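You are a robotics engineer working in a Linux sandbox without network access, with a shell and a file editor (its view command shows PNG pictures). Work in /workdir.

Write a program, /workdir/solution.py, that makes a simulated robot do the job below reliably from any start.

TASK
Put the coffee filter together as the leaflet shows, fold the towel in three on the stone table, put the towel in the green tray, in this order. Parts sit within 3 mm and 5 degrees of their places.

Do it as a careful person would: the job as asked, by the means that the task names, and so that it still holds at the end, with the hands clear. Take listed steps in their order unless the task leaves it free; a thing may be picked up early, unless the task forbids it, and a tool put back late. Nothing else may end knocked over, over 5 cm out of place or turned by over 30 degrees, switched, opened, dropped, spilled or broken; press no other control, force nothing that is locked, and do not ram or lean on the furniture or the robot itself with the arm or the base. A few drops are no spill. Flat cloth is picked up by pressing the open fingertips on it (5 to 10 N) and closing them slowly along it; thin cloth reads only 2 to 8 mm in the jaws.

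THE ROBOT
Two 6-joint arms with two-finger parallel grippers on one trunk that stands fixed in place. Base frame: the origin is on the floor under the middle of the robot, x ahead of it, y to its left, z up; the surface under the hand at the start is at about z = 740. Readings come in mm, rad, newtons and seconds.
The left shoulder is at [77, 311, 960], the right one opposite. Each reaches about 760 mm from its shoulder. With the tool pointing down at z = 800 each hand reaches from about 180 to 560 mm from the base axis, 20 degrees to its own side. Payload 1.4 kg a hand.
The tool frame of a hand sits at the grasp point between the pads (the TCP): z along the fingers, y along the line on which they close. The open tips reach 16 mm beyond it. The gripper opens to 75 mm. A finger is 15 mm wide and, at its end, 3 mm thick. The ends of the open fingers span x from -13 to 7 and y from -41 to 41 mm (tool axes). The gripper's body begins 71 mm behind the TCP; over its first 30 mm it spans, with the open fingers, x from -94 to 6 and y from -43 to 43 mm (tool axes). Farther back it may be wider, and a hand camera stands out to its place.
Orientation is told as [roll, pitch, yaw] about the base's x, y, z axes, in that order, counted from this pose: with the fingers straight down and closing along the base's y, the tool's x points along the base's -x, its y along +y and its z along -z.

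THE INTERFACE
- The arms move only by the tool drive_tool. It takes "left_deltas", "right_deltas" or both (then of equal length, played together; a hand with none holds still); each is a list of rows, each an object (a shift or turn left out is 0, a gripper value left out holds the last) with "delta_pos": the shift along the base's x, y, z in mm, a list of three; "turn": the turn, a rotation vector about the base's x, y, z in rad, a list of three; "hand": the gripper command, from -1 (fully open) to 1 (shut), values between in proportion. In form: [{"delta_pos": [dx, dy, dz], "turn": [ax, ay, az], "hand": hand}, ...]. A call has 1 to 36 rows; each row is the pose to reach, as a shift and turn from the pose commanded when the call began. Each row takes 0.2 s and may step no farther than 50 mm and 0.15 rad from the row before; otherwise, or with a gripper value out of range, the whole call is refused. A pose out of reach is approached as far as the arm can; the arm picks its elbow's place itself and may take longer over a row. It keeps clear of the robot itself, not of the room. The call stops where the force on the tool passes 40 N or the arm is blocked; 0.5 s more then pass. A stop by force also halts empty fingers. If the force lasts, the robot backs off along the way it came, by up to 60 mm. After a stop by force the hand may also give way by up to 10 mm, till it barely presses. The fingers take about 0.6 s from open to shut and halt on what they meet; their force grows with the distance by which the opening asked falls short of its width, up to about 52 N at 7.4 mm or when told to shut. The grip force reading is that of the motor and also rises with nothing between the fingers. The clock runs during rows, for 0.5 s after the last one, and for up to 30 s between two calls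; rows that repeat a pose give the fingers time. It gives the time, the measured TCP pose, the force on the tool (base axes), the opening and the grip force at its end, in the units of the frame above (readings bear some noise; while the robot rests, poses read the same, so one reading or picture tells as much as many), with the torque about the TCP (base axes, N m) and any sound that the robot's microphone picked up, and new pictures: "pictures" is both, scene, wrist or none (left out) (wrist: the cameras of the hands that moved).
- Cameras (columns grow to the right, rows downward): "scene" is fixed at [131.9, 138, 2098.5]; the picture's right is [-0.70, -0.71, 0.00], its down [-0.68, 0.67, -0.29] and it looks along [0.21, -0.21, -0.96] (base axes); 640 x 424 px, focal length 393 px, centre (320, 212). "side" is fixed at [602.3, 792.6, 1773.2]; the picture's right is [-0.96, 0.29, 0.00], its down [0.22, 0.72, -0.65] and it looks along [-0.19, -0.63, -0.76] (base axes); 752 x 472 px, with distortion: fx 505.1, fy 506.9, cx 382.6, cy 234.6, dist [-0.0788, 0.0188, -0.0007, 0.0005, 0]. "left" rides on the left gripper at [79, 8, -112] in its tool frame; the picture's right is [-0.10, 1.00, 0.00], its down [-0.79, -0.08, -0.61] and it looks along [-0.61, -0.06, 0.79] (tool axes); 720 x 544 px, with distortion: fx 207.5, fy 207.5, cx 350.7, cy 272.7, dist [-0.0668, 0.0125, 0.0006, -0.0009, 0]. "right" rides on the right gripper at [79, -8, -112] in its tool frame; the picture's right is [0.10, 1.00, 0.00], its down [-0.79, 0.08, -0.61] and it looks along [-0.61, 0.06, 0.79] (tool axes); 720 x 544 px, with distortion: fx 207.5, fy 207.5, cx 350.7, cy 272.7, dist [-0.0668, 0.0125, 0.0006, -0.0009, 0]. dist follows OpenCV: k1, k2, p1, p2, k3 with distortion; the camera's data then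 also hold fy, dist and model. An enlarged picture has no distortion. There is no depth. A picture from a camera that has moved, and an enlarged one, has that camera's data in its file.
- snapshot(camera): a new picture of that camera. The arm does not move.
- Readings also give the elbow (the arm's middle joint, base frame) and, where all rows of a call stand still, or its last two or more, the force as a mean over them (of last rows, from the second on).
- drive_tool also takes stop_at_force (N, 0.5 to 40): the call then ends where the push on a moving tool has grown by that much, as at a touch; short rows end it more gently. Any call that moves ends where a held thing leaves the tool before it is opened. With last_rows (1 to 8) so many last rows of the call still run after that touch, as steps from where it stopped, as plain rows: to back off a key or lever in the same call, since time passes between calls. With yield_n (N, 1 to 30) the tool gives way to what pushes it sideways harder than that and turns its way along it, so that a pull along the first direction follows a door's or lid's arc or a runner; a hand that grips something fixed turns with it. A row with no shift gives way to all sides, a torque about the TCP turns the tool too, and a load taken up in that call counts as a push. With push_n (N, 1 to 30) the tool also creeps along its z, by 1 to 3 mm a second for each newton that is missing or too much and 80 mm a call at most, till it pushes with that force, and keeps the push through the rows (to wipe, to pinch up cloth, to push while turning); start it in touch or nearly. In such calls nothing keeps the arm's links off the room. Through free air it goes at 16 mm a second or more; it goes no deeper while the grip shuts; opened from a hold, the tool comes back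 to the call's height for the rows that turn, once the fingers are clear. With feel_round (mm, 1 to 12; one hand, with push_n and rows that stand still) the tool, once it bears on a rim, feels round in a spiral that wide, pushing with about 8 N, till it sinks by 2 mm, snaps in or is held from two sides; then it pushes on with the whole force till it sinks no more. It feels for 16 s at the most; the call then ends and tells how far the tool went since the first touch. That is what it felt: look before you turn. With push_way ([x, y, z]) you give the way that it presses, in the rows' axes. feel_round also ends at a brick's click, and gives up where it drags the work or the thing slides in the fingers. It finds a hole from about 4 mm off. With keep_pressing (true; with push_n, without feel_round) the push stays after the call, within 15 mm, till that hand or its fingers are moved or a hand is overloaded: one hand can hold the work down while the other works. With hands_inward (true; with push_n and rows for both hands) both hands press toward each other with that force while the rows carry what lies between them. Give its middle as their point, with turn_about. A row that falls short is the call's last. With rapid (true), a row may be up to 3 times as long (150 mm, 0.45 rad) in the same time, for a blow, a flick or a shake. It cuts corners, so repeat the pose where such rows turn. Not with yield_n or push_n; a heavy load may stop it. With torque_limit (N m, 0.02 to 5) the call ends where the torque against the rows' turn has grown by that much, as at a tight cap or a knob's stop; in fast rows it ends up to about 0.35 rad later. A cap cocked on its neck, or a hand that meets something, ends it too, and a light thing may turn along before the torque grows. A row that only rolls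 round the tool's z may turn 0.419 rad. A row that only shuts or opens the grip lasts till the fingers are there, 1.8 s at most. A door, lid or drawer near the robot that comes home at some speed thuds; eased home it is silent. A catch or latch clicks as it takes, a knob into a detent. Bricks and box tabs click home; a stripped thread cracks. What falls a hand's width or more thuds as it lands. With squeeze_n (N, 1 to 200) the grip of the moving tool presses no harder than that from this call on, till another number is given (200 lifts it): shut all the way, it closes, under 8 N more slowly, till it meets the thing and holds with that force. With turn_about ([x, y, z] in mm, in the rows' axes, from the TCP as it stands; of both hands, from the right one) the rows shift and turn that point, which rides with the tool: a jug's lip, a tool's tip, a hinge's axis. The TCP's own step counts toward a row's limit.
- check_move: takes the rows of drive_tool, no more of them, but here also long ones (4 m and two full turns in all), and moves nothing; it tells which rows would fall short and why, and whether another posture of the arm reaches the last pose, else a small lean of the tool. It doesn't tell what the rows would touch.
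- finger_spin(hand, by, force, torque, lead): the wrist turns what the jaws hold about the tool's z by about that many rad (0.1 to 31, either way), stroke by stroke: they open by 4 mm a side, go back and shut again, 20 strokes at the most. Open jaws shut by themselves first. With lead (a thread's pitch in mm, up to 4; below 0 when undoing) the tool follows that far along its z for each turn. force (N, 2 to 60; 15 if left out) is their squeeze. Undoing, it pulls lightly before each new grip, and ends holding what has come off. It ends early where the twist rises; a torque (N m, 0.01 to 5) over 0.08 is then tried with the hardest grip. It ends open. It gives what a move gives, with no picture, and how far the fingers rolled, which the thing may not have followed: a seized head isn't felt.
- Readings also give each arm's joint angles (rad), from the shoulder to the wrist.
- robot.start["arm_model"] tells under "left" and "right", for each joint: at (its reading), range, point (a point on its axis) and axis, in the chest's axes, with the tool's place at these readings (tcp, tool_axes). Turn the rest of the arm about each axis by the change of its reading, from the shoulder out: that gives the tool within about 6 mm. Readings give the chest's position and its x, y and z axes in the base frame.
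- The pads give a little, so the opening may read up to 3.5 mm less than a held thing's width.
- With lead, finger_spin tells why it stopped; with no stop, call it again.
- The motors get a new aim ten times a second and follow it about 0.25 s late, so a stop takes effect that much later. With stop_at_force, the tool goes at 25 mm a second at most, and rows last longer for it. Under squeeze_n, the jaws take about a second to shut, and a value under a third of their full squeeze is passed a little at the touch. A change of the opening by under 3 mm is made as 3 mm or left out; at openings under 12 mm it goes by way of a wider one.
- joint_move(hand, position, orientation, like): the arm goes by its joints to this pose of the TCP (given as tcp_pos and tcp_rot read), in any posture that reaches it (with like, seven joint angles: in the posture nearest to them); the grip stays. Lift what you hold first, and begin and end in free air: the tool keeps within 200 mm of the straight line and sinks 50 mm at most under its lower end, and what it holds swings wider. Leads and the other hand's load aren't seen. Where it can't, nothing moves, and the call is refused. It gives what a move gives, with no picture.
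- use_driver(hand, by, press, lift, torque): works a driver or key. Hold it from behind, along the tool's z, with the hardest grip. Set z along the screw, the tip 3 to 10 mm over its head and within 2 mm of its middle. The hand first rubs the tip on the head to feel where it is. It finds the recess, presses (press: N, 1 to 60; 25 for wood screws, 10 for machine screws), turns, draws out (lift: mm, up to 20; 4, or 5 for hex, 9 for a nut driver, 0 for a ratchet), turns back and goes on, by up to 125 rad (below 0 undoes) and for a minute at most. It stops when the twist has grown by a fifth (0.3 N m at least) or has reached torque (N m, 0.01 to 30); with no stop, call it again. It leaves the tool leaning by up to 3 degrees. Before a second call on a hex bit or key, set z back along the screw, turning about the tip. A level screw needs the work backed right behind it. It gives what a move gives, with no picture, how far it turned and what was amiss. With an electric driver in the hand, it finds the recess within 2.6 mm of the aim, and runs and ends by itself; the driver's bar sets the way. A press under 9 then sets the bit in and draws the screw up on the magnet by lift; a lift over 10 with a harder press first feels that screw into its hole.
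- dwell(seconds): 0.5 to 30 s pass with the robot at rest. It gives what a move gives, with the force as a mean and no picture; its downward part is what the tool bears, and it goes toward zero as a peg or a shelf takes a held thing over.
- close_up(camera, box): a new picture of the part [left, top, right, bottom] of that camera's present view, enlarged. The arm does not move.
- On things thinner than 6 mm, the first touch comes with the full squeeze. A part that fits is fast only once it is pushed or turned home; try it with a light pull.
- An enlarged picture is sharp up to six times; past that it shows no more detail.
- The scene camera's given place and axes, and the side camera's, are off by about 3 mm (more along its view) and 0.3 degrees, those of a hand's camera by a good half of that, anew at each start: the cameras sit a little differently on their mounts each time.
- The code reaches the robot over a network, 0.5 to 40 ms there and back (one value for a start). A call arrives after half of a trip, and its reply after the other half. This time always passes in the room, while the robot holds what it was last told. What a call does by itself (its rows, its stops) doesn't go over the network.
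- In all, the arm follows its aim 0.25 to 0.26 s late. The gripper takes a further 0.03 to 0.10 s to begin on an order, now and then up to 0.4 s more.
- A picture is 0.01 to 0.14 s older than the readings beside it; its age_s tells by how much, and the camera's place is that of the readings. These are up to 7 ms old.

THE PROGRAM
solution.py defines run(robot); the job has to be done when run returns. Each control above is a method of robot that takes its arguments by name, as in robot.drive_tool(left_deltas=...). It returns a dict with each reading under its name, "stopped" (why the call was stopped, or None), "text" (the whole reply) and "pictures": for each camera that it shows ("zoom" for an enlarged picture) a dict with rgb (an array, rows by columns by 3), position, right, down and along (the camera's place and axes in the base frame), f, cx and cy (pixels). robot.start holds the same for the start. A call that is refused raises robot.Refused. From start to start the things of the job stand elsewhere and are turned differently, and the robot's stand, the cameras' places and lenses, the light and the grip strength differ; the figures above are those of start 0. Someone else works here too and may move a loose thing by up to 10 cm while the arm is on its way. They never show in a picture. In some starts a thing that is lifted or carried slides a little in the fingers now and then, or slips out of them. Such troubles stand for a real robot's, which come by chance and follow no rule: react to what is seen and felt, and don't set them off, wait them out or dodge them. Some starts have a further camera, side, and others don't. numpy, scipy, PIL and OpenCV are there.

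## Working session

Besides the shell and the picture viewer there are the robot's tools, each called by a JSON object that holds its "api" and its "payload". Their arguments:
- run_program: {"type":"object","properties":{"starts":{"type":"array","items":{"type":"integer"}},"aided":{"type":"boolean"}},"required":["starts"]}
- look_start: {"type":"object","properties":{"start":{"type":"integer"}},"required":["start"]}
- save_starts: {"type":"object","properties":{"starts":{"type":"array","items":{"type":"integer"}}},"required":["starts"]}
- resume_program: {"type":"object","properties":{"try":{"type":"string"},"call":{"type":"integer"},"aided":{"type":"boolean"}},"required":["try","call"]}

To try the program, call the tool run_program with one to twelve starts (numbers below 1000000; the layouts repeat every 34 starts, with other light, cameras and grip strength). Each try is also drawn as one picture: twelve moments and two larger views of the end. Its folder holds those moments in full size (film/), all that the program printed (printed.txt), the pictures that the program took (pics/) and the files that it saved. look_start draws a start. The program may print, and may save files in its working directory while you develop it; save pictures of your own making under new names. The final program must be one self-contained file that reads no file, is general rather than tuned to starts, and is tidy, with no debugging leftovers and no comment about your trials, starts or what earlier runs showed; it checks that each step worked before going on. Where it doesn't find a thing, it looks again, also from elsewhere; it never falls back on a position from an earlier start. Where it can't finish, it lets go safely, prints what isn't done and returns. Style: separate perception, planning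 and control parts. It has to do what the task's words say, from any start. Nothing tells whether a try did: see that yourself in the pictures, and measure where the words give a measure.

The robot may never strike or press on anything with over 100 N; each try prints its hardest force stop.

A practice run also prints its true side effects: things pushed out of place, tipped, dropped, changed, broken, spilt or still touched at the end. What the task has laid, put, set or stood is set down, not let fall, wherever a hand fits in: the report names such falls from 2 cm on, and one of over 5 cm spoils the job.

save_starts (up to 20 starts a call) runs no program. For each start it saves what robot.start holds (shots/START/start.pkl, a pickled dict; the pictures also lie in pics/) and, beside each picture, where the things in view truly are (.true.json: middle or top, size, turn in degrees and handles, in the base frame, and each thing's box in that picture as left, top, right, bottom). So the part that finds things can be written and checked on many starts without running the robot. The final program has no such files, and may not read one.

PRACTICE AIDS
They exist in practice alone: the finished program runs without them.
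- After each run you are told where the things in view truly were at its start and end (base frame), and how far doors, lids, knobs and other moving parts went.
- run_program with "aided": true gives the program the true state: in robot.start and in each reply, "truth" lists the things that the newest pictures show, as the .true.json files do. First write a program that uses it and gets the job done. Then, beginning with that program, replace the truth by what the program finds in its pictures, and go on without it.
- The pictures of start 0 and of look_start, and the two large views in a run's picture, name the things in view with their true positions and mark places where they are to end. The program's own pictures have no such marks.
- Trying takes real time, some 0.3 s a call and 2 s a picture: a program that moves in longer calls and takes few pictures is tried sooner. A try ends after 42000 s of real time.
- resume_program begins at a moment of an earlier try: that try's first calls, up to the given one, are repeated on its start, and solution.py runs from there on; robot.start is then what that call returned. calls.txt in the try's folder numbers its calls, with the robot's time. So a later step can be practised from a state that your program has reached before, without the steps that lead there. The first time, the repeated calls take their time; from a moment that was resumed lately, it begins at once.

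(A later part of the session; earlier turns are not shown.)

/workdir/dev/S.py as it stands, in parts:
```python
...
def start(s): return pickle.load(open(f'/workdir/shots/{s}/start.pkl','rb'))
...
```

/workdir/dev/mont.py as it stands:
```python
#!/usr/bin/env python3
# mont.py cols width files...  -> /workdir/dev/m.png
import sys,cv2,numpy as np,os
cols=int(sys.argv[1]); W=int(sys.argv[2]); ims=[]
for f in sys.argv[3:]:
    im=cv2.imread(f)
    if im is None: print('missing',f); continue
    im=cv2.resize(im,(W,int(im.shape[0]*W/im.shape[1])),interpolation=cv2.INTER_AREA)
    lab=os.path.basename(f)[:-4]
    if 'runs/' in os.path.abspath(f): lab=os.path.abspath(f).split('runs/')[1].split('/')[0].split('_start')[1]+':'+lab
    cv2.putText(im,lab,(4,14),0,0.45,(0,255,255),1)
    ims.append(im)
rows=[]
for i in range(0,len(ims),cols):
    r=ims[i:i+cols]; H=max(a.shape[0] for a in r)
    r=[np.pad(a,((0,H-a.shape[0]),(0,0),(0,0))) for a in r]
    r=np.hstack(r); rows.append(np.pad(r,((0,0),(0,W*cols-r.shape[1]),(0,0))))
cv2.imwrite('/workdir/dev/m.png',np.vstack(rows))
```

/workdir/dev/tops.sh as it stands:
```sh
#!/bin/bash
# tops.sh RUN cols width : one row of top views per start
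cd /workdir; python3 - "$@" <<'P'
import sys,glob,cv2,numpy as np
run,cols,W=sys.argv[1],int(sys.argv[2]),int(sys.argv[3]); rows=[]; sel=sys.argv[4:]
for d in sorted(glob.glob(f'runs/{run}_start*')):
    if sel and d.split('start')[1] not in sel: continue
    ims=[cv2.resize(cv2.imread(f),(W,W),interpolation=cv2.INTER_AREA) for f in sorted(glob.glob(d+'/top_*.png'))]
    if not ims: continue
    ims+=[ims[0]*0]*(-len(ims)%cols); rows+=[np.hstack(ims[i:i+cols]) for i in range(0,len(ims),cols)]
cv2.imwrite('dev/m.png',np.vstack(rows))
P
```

```bash
cd /workdir && dev/tops.sh 016 7 270 0 1 3 4 10 18 && cut -c1-230 runs/016_start2/log.txt | tail -22
```

```text
#54 t=72/163 l[2] [568.9, 81.7, 755.2] F[-1.9, 0.9, 9.9] op 2.8 r[2] [542.2, -107.7, 758.6] F[3.5, 1.0, 11.8] op 2.5 {'push_n': 7.0, 'push_way': [0, 0, -1], 'squeeze_n': 15.0}
PINCH left stripe roll 0.000 bite 40 op 2.8 err [ -7.1 -10.6  -2.2]
PINCH right tip roll 0.000 bite 40 op 2.5 err [-10.5   4.3  -2.5]
#55 t=75/180 l[11] [513.9, 65.8, 1005.8] F[0.1, -0.6, -2.4] op 2.8 r[11] [510.6, -132.6, 1017.2] F[2.4, 0.6, -1.1] op 2.5 
#56 t=76/184 l[1] [513.1, 73.4, 1010.4] F[4.1, -3.2, 2.1] op 2.8 r[1] [503.9, -139.1, 1006.9] F[5.0, 2.6, 1.7] op 2.5 
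#57 t=78/192 l[16] [519.9, 74.8, 1011.0] F[-4.0, 2.6, -3.0] op 2.8 r[16] [515.6, -141.8, 1008.1] F[5.7, 1.8, 2.8] op 2.5 {'stop_at_force': 6.0} stopped in row 3 (left hand): the force on the tool changed by as much as was asked; t
#58 t=85/230 l[32] [231.0, 79.9, 776.1] F[-1.1, 0.5, 1.6] op 2.8 r[32] [229.0, -125.8, 782.2] F[-1.0, -0.8, 1.0] op 2.5 
#59 t=86/241 l[2] [231.5, 79.6, 774.9] F[-1.8, 1.5, 0.8] op 45.3 r[2] [230.4, -124.7, 781.7] F[0.1, 1.1, 0.7] op 45.3 
#60 t=88/250 l[7] [231.4, 80.9, 957.4] F[0.7, -0.2, -0.9] op 45.3 r[7] [229.9, -128.4, 952.1] F[-0.3, -0.5, -1.8] op 45.3 
#61 t=91/259 l[8] [170.5, 325.7, 1033.9] F[-0.5, -1.2, -2.4] op 45.3 r[8] [177.2, -325.6, 1032.7] F[0.2, 1.2, -1.6] op 45.3 
LOOK #63 s1 [[-358, -147, -677], [-297, -186, -739], [-324, -91, -739], [-398, 113, -693]] [264, 94, 98, 222] 0.31 92.0 hems 0
EXC Traceback (most recent call last):
  File "solution.py", line 1435, in run
    try: _run(robot)
         ~~~~^^^^^^^
  File "solution.py", line 1425, in run
    if not g: J.spread(c); continue
              ~~~~~~~~^^^
  File "solution.py", line 1281, in spread
    raise Failure("no hand can take the towel where it lies")
<run_path>.Failure: no hand can take the towel where it lies
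```

View /workdir/dev/m.png

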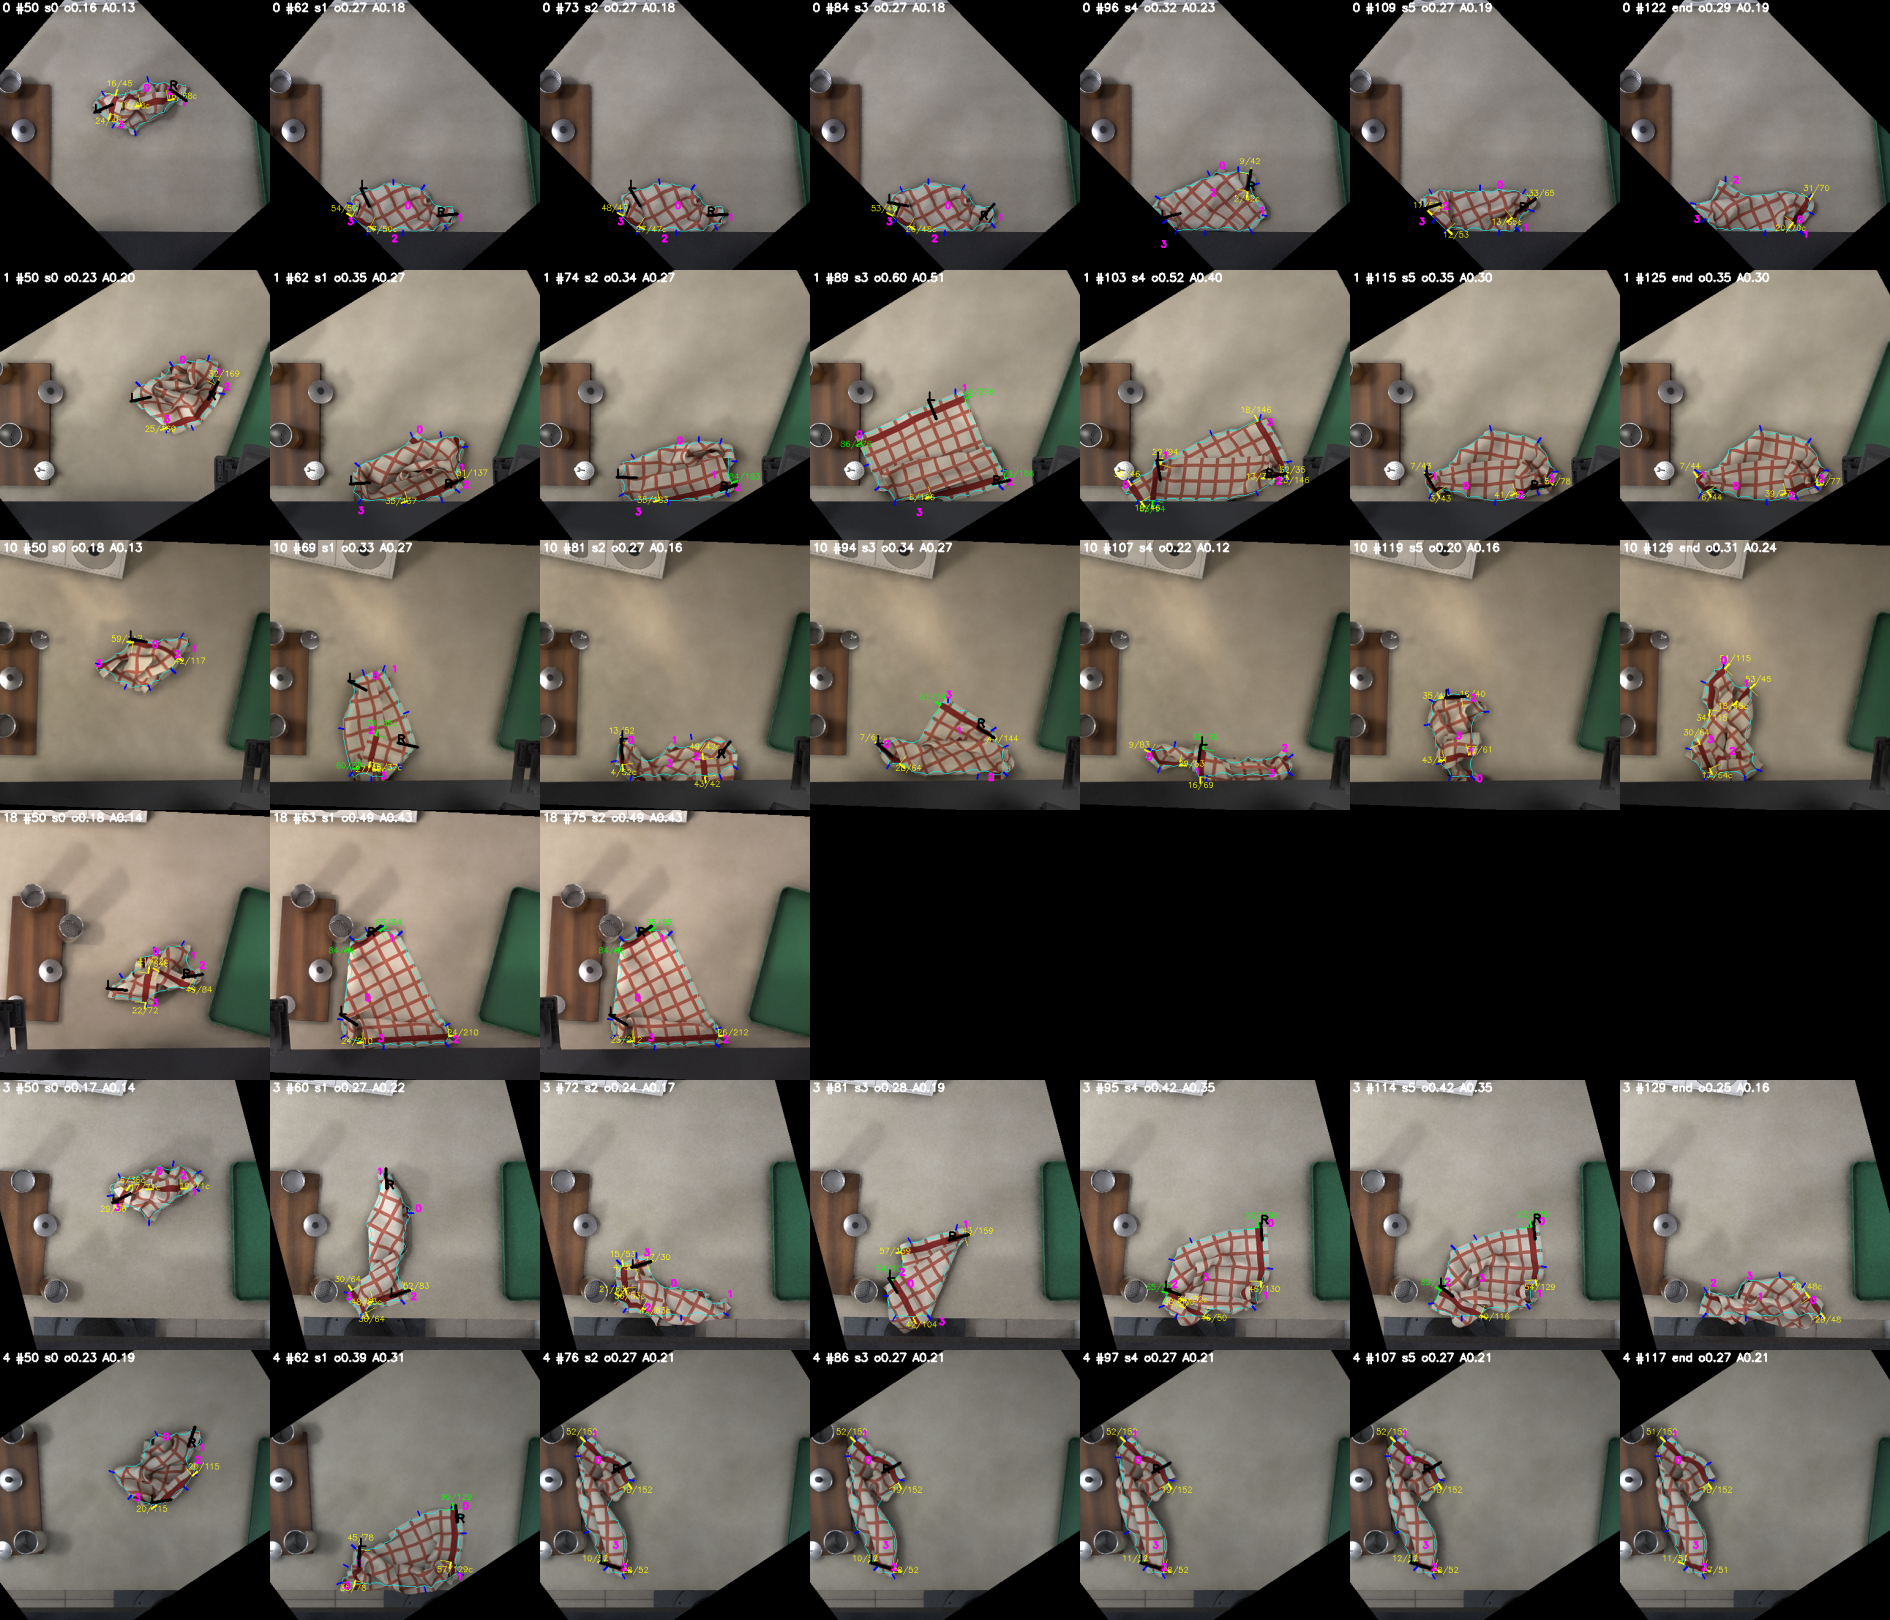

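View /workdir/runs/016_start2/film.png

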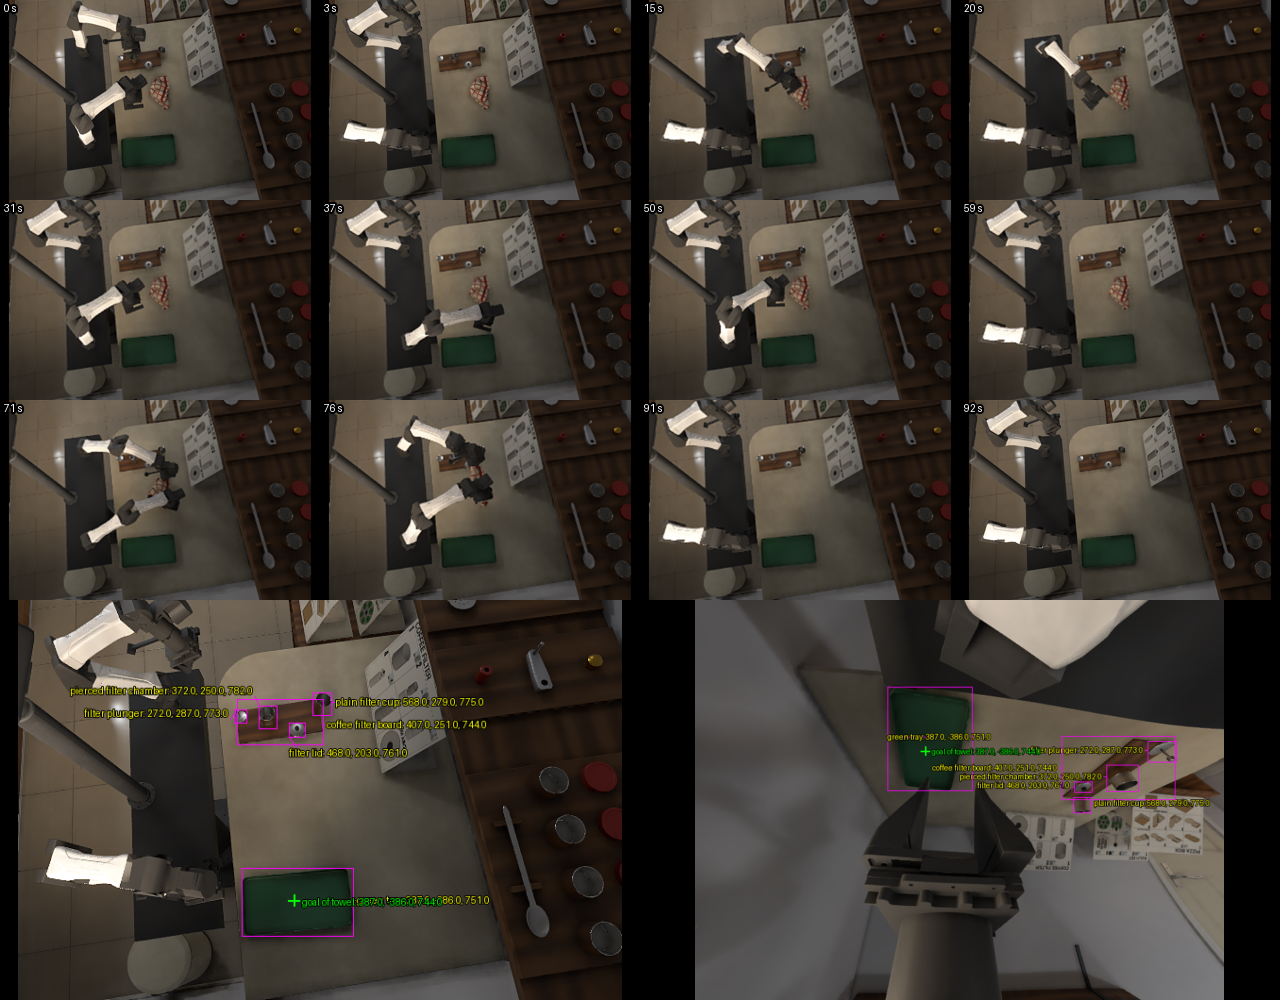

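```bash
cd /workdir
for s in 0 1 4 18 10 3; do echo "== $s"; grep -h -E "^PINCH|stop_at_force|^EXC|Failure|Error" runs/016_start$s/log.txt | sed -E 's/^(#[0-9]+) .*(l\[[0-9]+\] \[[^]]*\] F\[[^]]*\]).*(r\[[0-9]+\] \[[^]]*\] F\[[^]]*\]).*stop_at_force.: 6.0\}(.{0,18}).*/\1 taut \2 \3 \4/' | cut -c1-150 | head -16; done; sed -n '/#62/,/#73/p' runs/016_start0/log.txt | cut -c1-200
```

```text
== 0
PINCH left tip roll 0.000 bite 40 op 14.0 err [-10.8   0.1   3.3]
PINCH right tip roll 0.000 bite 40 op 9.9 err [-4.  -3.1  0.6]
#56 taut l[15] [473.2, 27.3, 1016.7] F[4.3, -3.8, 3.0] r[15] [463.1, -169.1, 1017.8] F[5.8, 2.2, 2.6]  stopped in row 2 
PINCH left tip roll 0.000 bite 40 op 49.7 err [ 15.7  39.8 205.8]
PINCH right tip roll 0.000 bite 40 op 50.4 err [ 24.   -2.9 204.5]
#66 taut l[15] [240.6, 109.7, 874.9] F[2.3, -2.5, -0.5] r[15] [220.4, -237.7, 875.1] F[1.9, 0.6, 0.1]  stops so far: 2
PINCH left tip roll 0.000 bite 40 op 49.7 err [  4.3   6.9 194.1]
PINCH right tip roll 0.000 bite 40 op 50.4 err [  1.3   0.6 194.3]
#77 taut l[15] [250.5, 108.3, 899.6] F[1.6, -2.7, 0.1] r[15] [236.2, -236.1, 899.9] F[1.5, 1.3, 1.2]  stops so far: 2
PINCH left tip roll 0.000 bite 40 op 14.3 err [-5.1  9.4  4.9]
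PINCH right tip roll 0.000 bite 40 op 3.1 err [ -0.2 -15.3   4.4]
#90 taut l[15] [396.9, 39.0, 1021.1] F[-4.8, 3.5, -3.1] r[15] [386.9, -175.2, 1018.9] F[4.5, 0.3, 0.6]  stops so far: 2 s
PINCH right stripe roll 0.000 bite 40 op 4.7 err [-3.2 -1.3  1.2]
PINCH left tip roll 0.000 bite 40 op 5.5 err [-1.7 10.2  6.8]
#102 taut l[15] [391.2, 30.6, 1020.5] F[-0.1, -1.5, 0.7] r[15] [387.2, -165.0, 1024.5] F[-3.6, -0.3, -2.8]  stops so far: 2 s
PINCH right stripe roll 0.000 bite 40 op 4.4 err [-7.9 -7.3  2.3]
== 1
PINCH right stripe roll 0.000 bite 40 op 2.2 err [-2.5 -3.8 -3.4]
PINCH left tip roll 0.000 bite 40 op 5.3 err [-8.7 -1.7  0.7]
#56 taut l[15] [407.4, 62.8, 1020.6] F[-4.0, 2.0, -3.4] r[15] [409.2, -133.0, 1023.7] F[-4.2, -0.6, -3.1]  stopped in row 3 
PINCH right stripe roll 0.000 bite 40 op 2.0 err [ -2.1 -14.7   1.2]
PINCH left tip roll 0.000 bite 40 op 2.6 err [-7.  10.5  3. ]
#68 taut l[15] [385.8, 77.5, 1020.7] F[-4.0, 3.6, -3.3] r[15] [393.4, -152.4, 1022.5] F[-4.5, -1.2, -2.7]  stopped in row 5 
PINCH right flat roll 0.040 bite 32 op 2.2 err [ -6.8 -11.7   2.9]
PINCH left tip roll 0.000 bite 40 op 2.2 err [-8.2 13.5  3.6]
#83 taut l[13] [383.8, 84.5, 1022.5] F[-3.3, 2.6, -2.9] r[13] [392.5, -158.9, 1025.3] F[-3.3, -1.3, -2.7]  stopped in row 5 
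PINCH right flat roll 0.040 bite 32 op 2.1 err [ -1.2 -11.1   0.4]
PINCH left tip roll 0.000 bite 40 op 2.3 err [0.1 1.5 1.4]
#97 taut l[13] [379.6, 122.3, 1027.5] F[-3.8, 0.8, -2.2] r[13] [387.0, -200.4, 1028.0] F[1.8, 0.9, 2.0]  stopped in row 13
PINCH left stripe roll 0.000 bite 40 op 3.6 err [-3.4 -2.7  2.4]
PINCH right stripe roll 0.000 bite 40 op 9.4 err [ -0.9 -12.8   1.2]
#109 taut l[9] [385.1, 91.8, 1026.1] F[-4.1, 1.3, -2.4] r[9] [389.1, -168.1, 1025.2] F[-4.4, -1.3, -2.7]  stopped in row 2 
PINCH right stripe roll 0.000 bite 40 op 49.7 err [ 3.7 -5.3 47.5]
== 4
PINCH left stripe roll 0.000 bite 40 op 12.6 err [-0.2 -2.   0.3]
PINCH right tip roll 0.000 bite 40 op 4.0 err [4.3 3.1 3.2]
#56 taut l[19] [493.6, 114.2, 1012.5] F[-3.5, 1.7, -3.1] r[19] [490.3, -110.0, 1015.2] F[-5.5, -1.8, -2.7]  stopped in row 5 
PINCH right flat roll 0.040 bite 32 op 1.7 err [ 0.9 -5.5 -2. ]
PINCH left stripe roll 0.000 bite 40 op 6.1 err [-1.4  3.1  2. ]
#70 taut l[14] [452.4, 193.9, 1020.8] F[4.2, -2.1, 1.9] r[14] [439.8, -185.8, 1022.8] F[4.0, 2.2, 2.7] 
PINCH left stripe roll 0.000 bite 40 op 49.8 err [  5.    1.2 197.4]
PINCH right tip roll 0.000 bite 40 op 49.6 err [  7.9 -15.9 194.1]
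#80 taut l[16] [443.7, 194.9, 1027.2] F[4.3, -2.7, 1.6] r[16] [426.8, -187.3, 1025.8] F[4.2, 1.8, 2.5] 
PINCH left stripe roll 0.000 bite 40 op 49.8 err [  5.6   2.4 198. ]
PINCH right tip roll 0.000 bite 40 op 49.6 err [  6.5 -10.7 196. ]
#90 taut l[16] [250.2, 204.8, 895.3] F[2.1, -1.9, 0.4] r[16] [231.3, -174.5, 888.3] F[2.5, 1.6, 0.5] 
PINCH left stripe roll 0.000 bite 40 op 49.8 err [  4.1   1.5 196.1]
PINCH right tip roll 0.000 bite 40 op 49.6 err [ 10.  -16.7 196.7]
#101 taut l[16] [442.8, 193.9, 1025.1] F[4.1, -1.5, 2.9] r[16] [429.4, -186.1, 1023.7] F[5.0, 1.8, 2.3] 
PINCH left stripe roll 0.000 bite 40 op 49.8 err [  5.1   2.8 199.8]
== 18
PINCH left tip roll 0.000 bite 40 op 3.5 err [-5.3 -2.4  0.2]
PINCH right tip roll 0.000 bite 40 op 3.0 err [-8.8  3.7  2.1]
#57 taut l[9] [407.8, 185.8, 1027.1] F[-3.9, -1.5, -2.2] r[9] [400.9, -61.6, 1028.3] F[-2.4, 0.0, -2.0]  stopped in row 9 
PINCH right flat roll 0.000 bite 32 op 42.4 err [ 0.9 -2.4 32. ]
PINCH left tip roll 0.000 bite 40 op 50.0 err [-0.2 -6.8 29.9]
#69 taut l[9] [410.6, 198.7, 1029.5] F[3.7, -1.7, 2.8] r[9] [393.7, -80.2, 1030.8] F[2.3, 3.3, 2.7] 
PINCH right flat roll 0.000 bite 32 op 2.4 err [-4.6 14.2  4.7]
PINCH left tip roll 0.000 bite 40 op 0.0 err [3.1 0.4 4.9]
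PINCH left tip roll 0.000 bite 40 op 0.0 err [1.8 4.2 4.9]
EXC Traceback (most recent call last):
ValueError: cannot convert float NaN to integer
== 10
PINCH left flat roll -0.040 bite 32 op 0.0 err [ 4.1 -1.6  1.2]
PINCH left flat roll -0.040 bite 32 op 7.8 err [-10.1 -15.5   1.9]
PINCH left tip roll 0.000 bite 40 op 4.4 err [-4.3 -1.8  2. ]
PINCH right tip roll 0.000 bite 40 op 3.6 err [-9.1 -4.8  0.6]
#75 taut l[18] [403.6, 16.4, 1027.3] F[-3.8, 3.0, -2.2] r[18] [406.5, -214.2, 1024.2] F[-1.2, 0.7, -1.2]  stopped in row 6 
PINCH left stripe roll 0.000 bite 40 op 6.5 err [-4.3  2.6  3.5]
PINCH right tip roll 0.000 bite 40 op 2.1 err [-6.  -5.6  0.5]
#88 taut l[15] [398.4, 22.1, 1029.1] F[-3.1, 3.2, -3.2] r[15] [409.5, -221.7, 1027.7] F[-1.2, -0.2, 0.0]  stopped in row 4 
PINCH right stripe roll 0.000 bite 40 op 2.1 err [-0.6  1.   0.6]
PINCH left stripe roll 0.000 bite 40 op 3.1 err [-7.5  1.3  3.7]
#101 taut l[15] [404.3, 39.8, 1026.8] F[-4.7, 3.5, -2.4] r[15] [408.7, -239.2, 1024.7] F[-3.7, -0.8, -2.5]  stopped in row 9 
PINCH left flat roll -0.040 bite 32 op 18.7 err [ 0.2 -2.8  6.3]
PINCH left stripe roll 0.000 bite 40 op 13.5 err [ 0.6 -0.2  1.5]
== 3
PINCH left stripe roll 0.000 bite 40 op 2.9 err [-11.3   1.2   4.4]
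PINCH left stripe roll 0.000 bite 40 op 2.7 err [-2.  -3.8  2.5]
PINCH right tip roll 0.000 bite 40 op 3.4 err [ 6.9 11.6 -0. ]
#66 taut l[10] [432.2, 126.4, 1022.8] F[-4.4, 2.8, -3.0] r[10] [441.1, -150.2, 1025.2] F[-4.0, -2.2, -2.5]  stopped in row 3 
PINCH left stripe roll 0.000 bite 40 op 2.1 err [-1.2 -1.6  1.6]
PINCH right stripe roll 0.000 bite 40 op 3.4 err [-1.8  0.8 -1.3]
PINCH left flat roll -0.000 bite 32 op 11.0 err [-1.8  1.9  2.9]
#89 taut l[16] [432.8, 90.9, 1021.1] F[-4.9, 1.5, -3.0] r[16] [442.4, -114.9, 1021.6] F[-4.5, -2.6, -2.2]  stopped in row 1 
PINCH right flat roll -0.000 bite 32 op 0.0 err [ 2.   1.5 -2.5]
PINCH left flat roll -0.000 bite 32 op 3.0 err [-6.4  1.7  4.3]
PINCH right flat roll -0.000 bite 32 op 0.0 err [ 0.5  3.  -0.8]
PINCH right flat roll -0.000 bite 32 op 2.3 err [-4.9  0.3 -2.5]
PINCH left flat roll -0.000 bite 32 op 3.2 err [-2.4 -2.5  3.7]
#123 taut l[13] [427.5, 153.6, 1027.3] F[-3.9, 1.3, -3.1] r[13] [438.8, -178.1, 1028.0] F[-2.4, 1.2, -2.0]  stopped in row 13
LOOK #62 s1 [[-289, -7, 1], [-313, -137, 1], [-371, 20, 1], [-336, 131, 1]] [146, 131, 167, 116] 0.27 801.0 hems 0
#63 t=94/240 l[19] [238.9, 64.6, 961.1] F[2.3, -2.3, -0.4] op 49.7 r[19] [198.9, -189.3, 958.3] F[-0.2, 0.5, -2.0] op 50.4  stops so far: 1 stopped in row 13 (left hand): the arm was blocked (arm near
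PINCH left tip roll 0.000 bite 40 op 49.7 err [ 15.7  39.8 205.8]
PINCH right tip roll 0.000 bite 40 op 50.4 err [ 24.   -2.9 204.5]
#64 t=95/242 l[19] [235.3, 44.6, 874.4] F[-0.4, -0.3, -0.9] op 49.7 r[19] [190.4, -181.8, 872.3] F[-0.3, -0.2, -1.7] op 50.4  left hand out of reach, approached as far as the arm can: row 4 (row 4: th
#65 t=98/245 l[11] [228.7, 36.4, 881.9] F[2.0, -2.8, -0.5] op 49.7 r[11] [219.1, -159.6, 877.9] F[-2.6, -0.1, -0.4] op 50.4  stops so far: 2
#66 t=102/249 l[15] [240.6, 109.7, 874.9] F[2.3, -2.5, -0.5] op 49.7 r[15] [220.4, -237.7, 875.1] F[1.9, 0.6, 0.1] op 50.4 {'stop_at_force': 6.0} stops so far: 2
#67 t=107/254 l[20] [540.9, 101.4, 1190.5] F[4.8, -2.4, 2.8] op 49.7 r[20] [527.8, -241.8, 1194.3] F[-4.1, -1.0, -4.2] op 50.4  stops so far: 2
#68 t=111/260 l[20] [209.8, 87.8, 772.3] F[-0.9, 0.8, 0.5] op 49.7 r[20] [193.0, -206.8, 777.4] F[-0.5, 0.1, 0.5] op 50.4  stops so far: 2
#69 t=113/267 l[2] [211.3, 84.9, 770.4] F[0.5, 0.8, 0.8] op 46.5 r[2] [198.6, -204.3, 775.0] F[0.2, 0.7, 0.4] op 44.5  stops so far: 2
#70 t=115/273 l[6] [216.9, 81.7, 951.8] F[0.2, 0.1, -0.9] op 46.5 r[6] [203.1, -206.7, 946.5] F[0.1, -0.3, -0.5] op 44.5  stops so far: 2
#71 t=117/275 l[8] [176.8, 331.2, 1034.8] F[-0.9, 1.1, -1.6] op 46.5 r[8] [181.9, -327.1, 1033.1] F[0.1, 0.3, -1.3] op 44.5  stops so far: 2
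LOOK #73 s2 [[-289, -7, 1], [-313, -138, 1], [-371, 20, 1], [-336, 131, 1]] [146, 132, 168, 116] 0.27 801.0 hems 0
```

```bash
cd /workdir && python3 dev/mont.py 6 300 $(ls runs/016_start*/w_*.png | head -24); ls runs/016_start*/w_*.png | head -24 | sed 's/runs.016_//' | tr '\n' ' '
```

```text
start1/w_080.png start1/w_094.png start10/w_055.png start10/w_062.png start10/w_112.png start12/w_069.png start18/w_066.png start18/w_080.png start3/w_086.png start3/w_100.png start3/w_101.png start3/w_109.png start3/w_119.png start3/w_120.png start4/w_067.png start5/w_055.png 
```

View /workdir/dev/m.png

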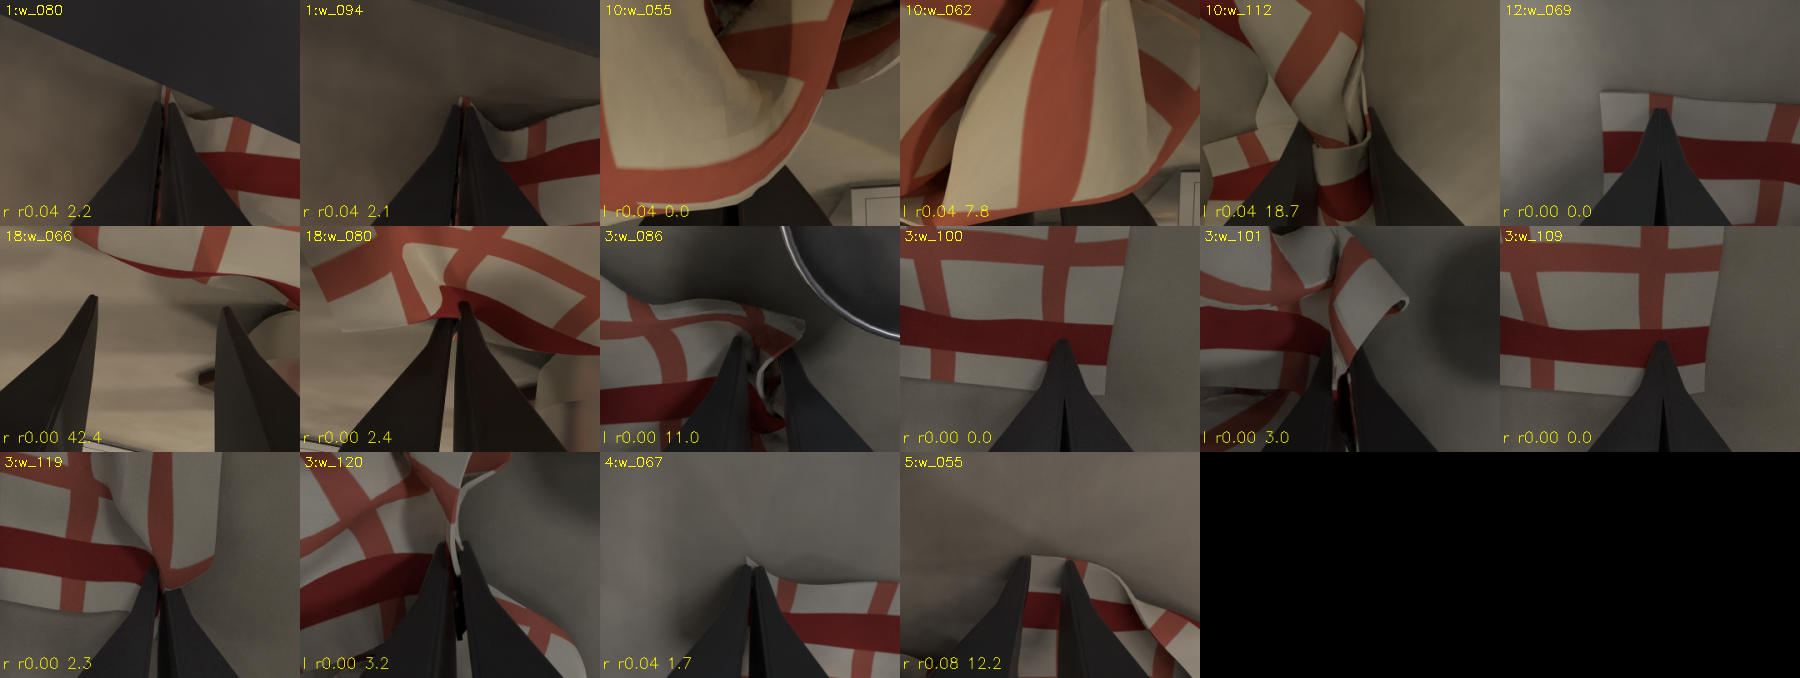

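```bash
cd /workdir && grep -h -o -E "(stopped in row [0-9]+ \([a-z ]*\): .*|(left|right) hand out of reach.*)" runs/016_start*/log.txt | sed -E 's/row [0-9]+/row N/g' | cut -c1-170 | sort | uniq -c | sort -rn | head; cd dev; python3 - <<'P'
from S import *
print(np.array([start(s)['pictures']['scene']['position'][:2] for s in range(34)]).astype(int).tolist())
P
```

```text
     15 stopped in row N (left hand): the force on the tool changed by as much as was asked; the commanded pose now lies on the row's line, as far along as the tool got
     10 stopped in row N (right hand): the force on the tool changed by as much as was asked; the commanded pose now lies on the row's line, as far along as the tool got
      7 stopped in row N (right hand): the held thing left the tool; the commanded pose is now the measured one
      5 stopped in row N (left hand): the held thing left the tool; the commanded pose is now the measured one
      4 left hand out of reach, approached as far as the arm can: row N (row N: the arm would meet the other arm; short by 8.0 mm and 0.017 rad) right hand out of reach, approach
      2 stopped in row N (left hand): the arm was blocked (arm near the other arm); the commanded pose is now the measured one
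      1 right hand out of reach, approached as far as the arm can: row N (row N: the arm would meet the robot's body; short by 25.0 mm and 0.0 rad)
      1 right hand out of reach, approached as far as the arm can: row N (row N: the arm would meet the other arm; short by 6.0 mm and 0.0 rad)
      1 left hand out of reach, approached as far as the arm can: row N (row N: the arm would meet the robot's body; short by 11.0 mm and 0.0 rad)
      1 left hand out of reach, approached as far as the arm can: row N (row N: the arm would meet the other arm; short by 8.0 mm and 0.035 rad) stops so far: 2
[[131, 138], [154, -365], [457, -465], [484, 237], [402, -284], [242, -161], [741, -131], [623, 342], [701, 132], [770, 202], [172, -3], [33, -186], [133, 378], [176, 56], [-113, -138], [146, -24], [602, 125], [115, -427], [143, 67], [440, -226], [553, 237], [571, 398], [123, -198], [420, 306], [432, 144], [438, 429], [408, -325], [135, 62], [209, 84], [505, 15], [559, -150], [448, -181], [211, 55], [165, 281]]
```

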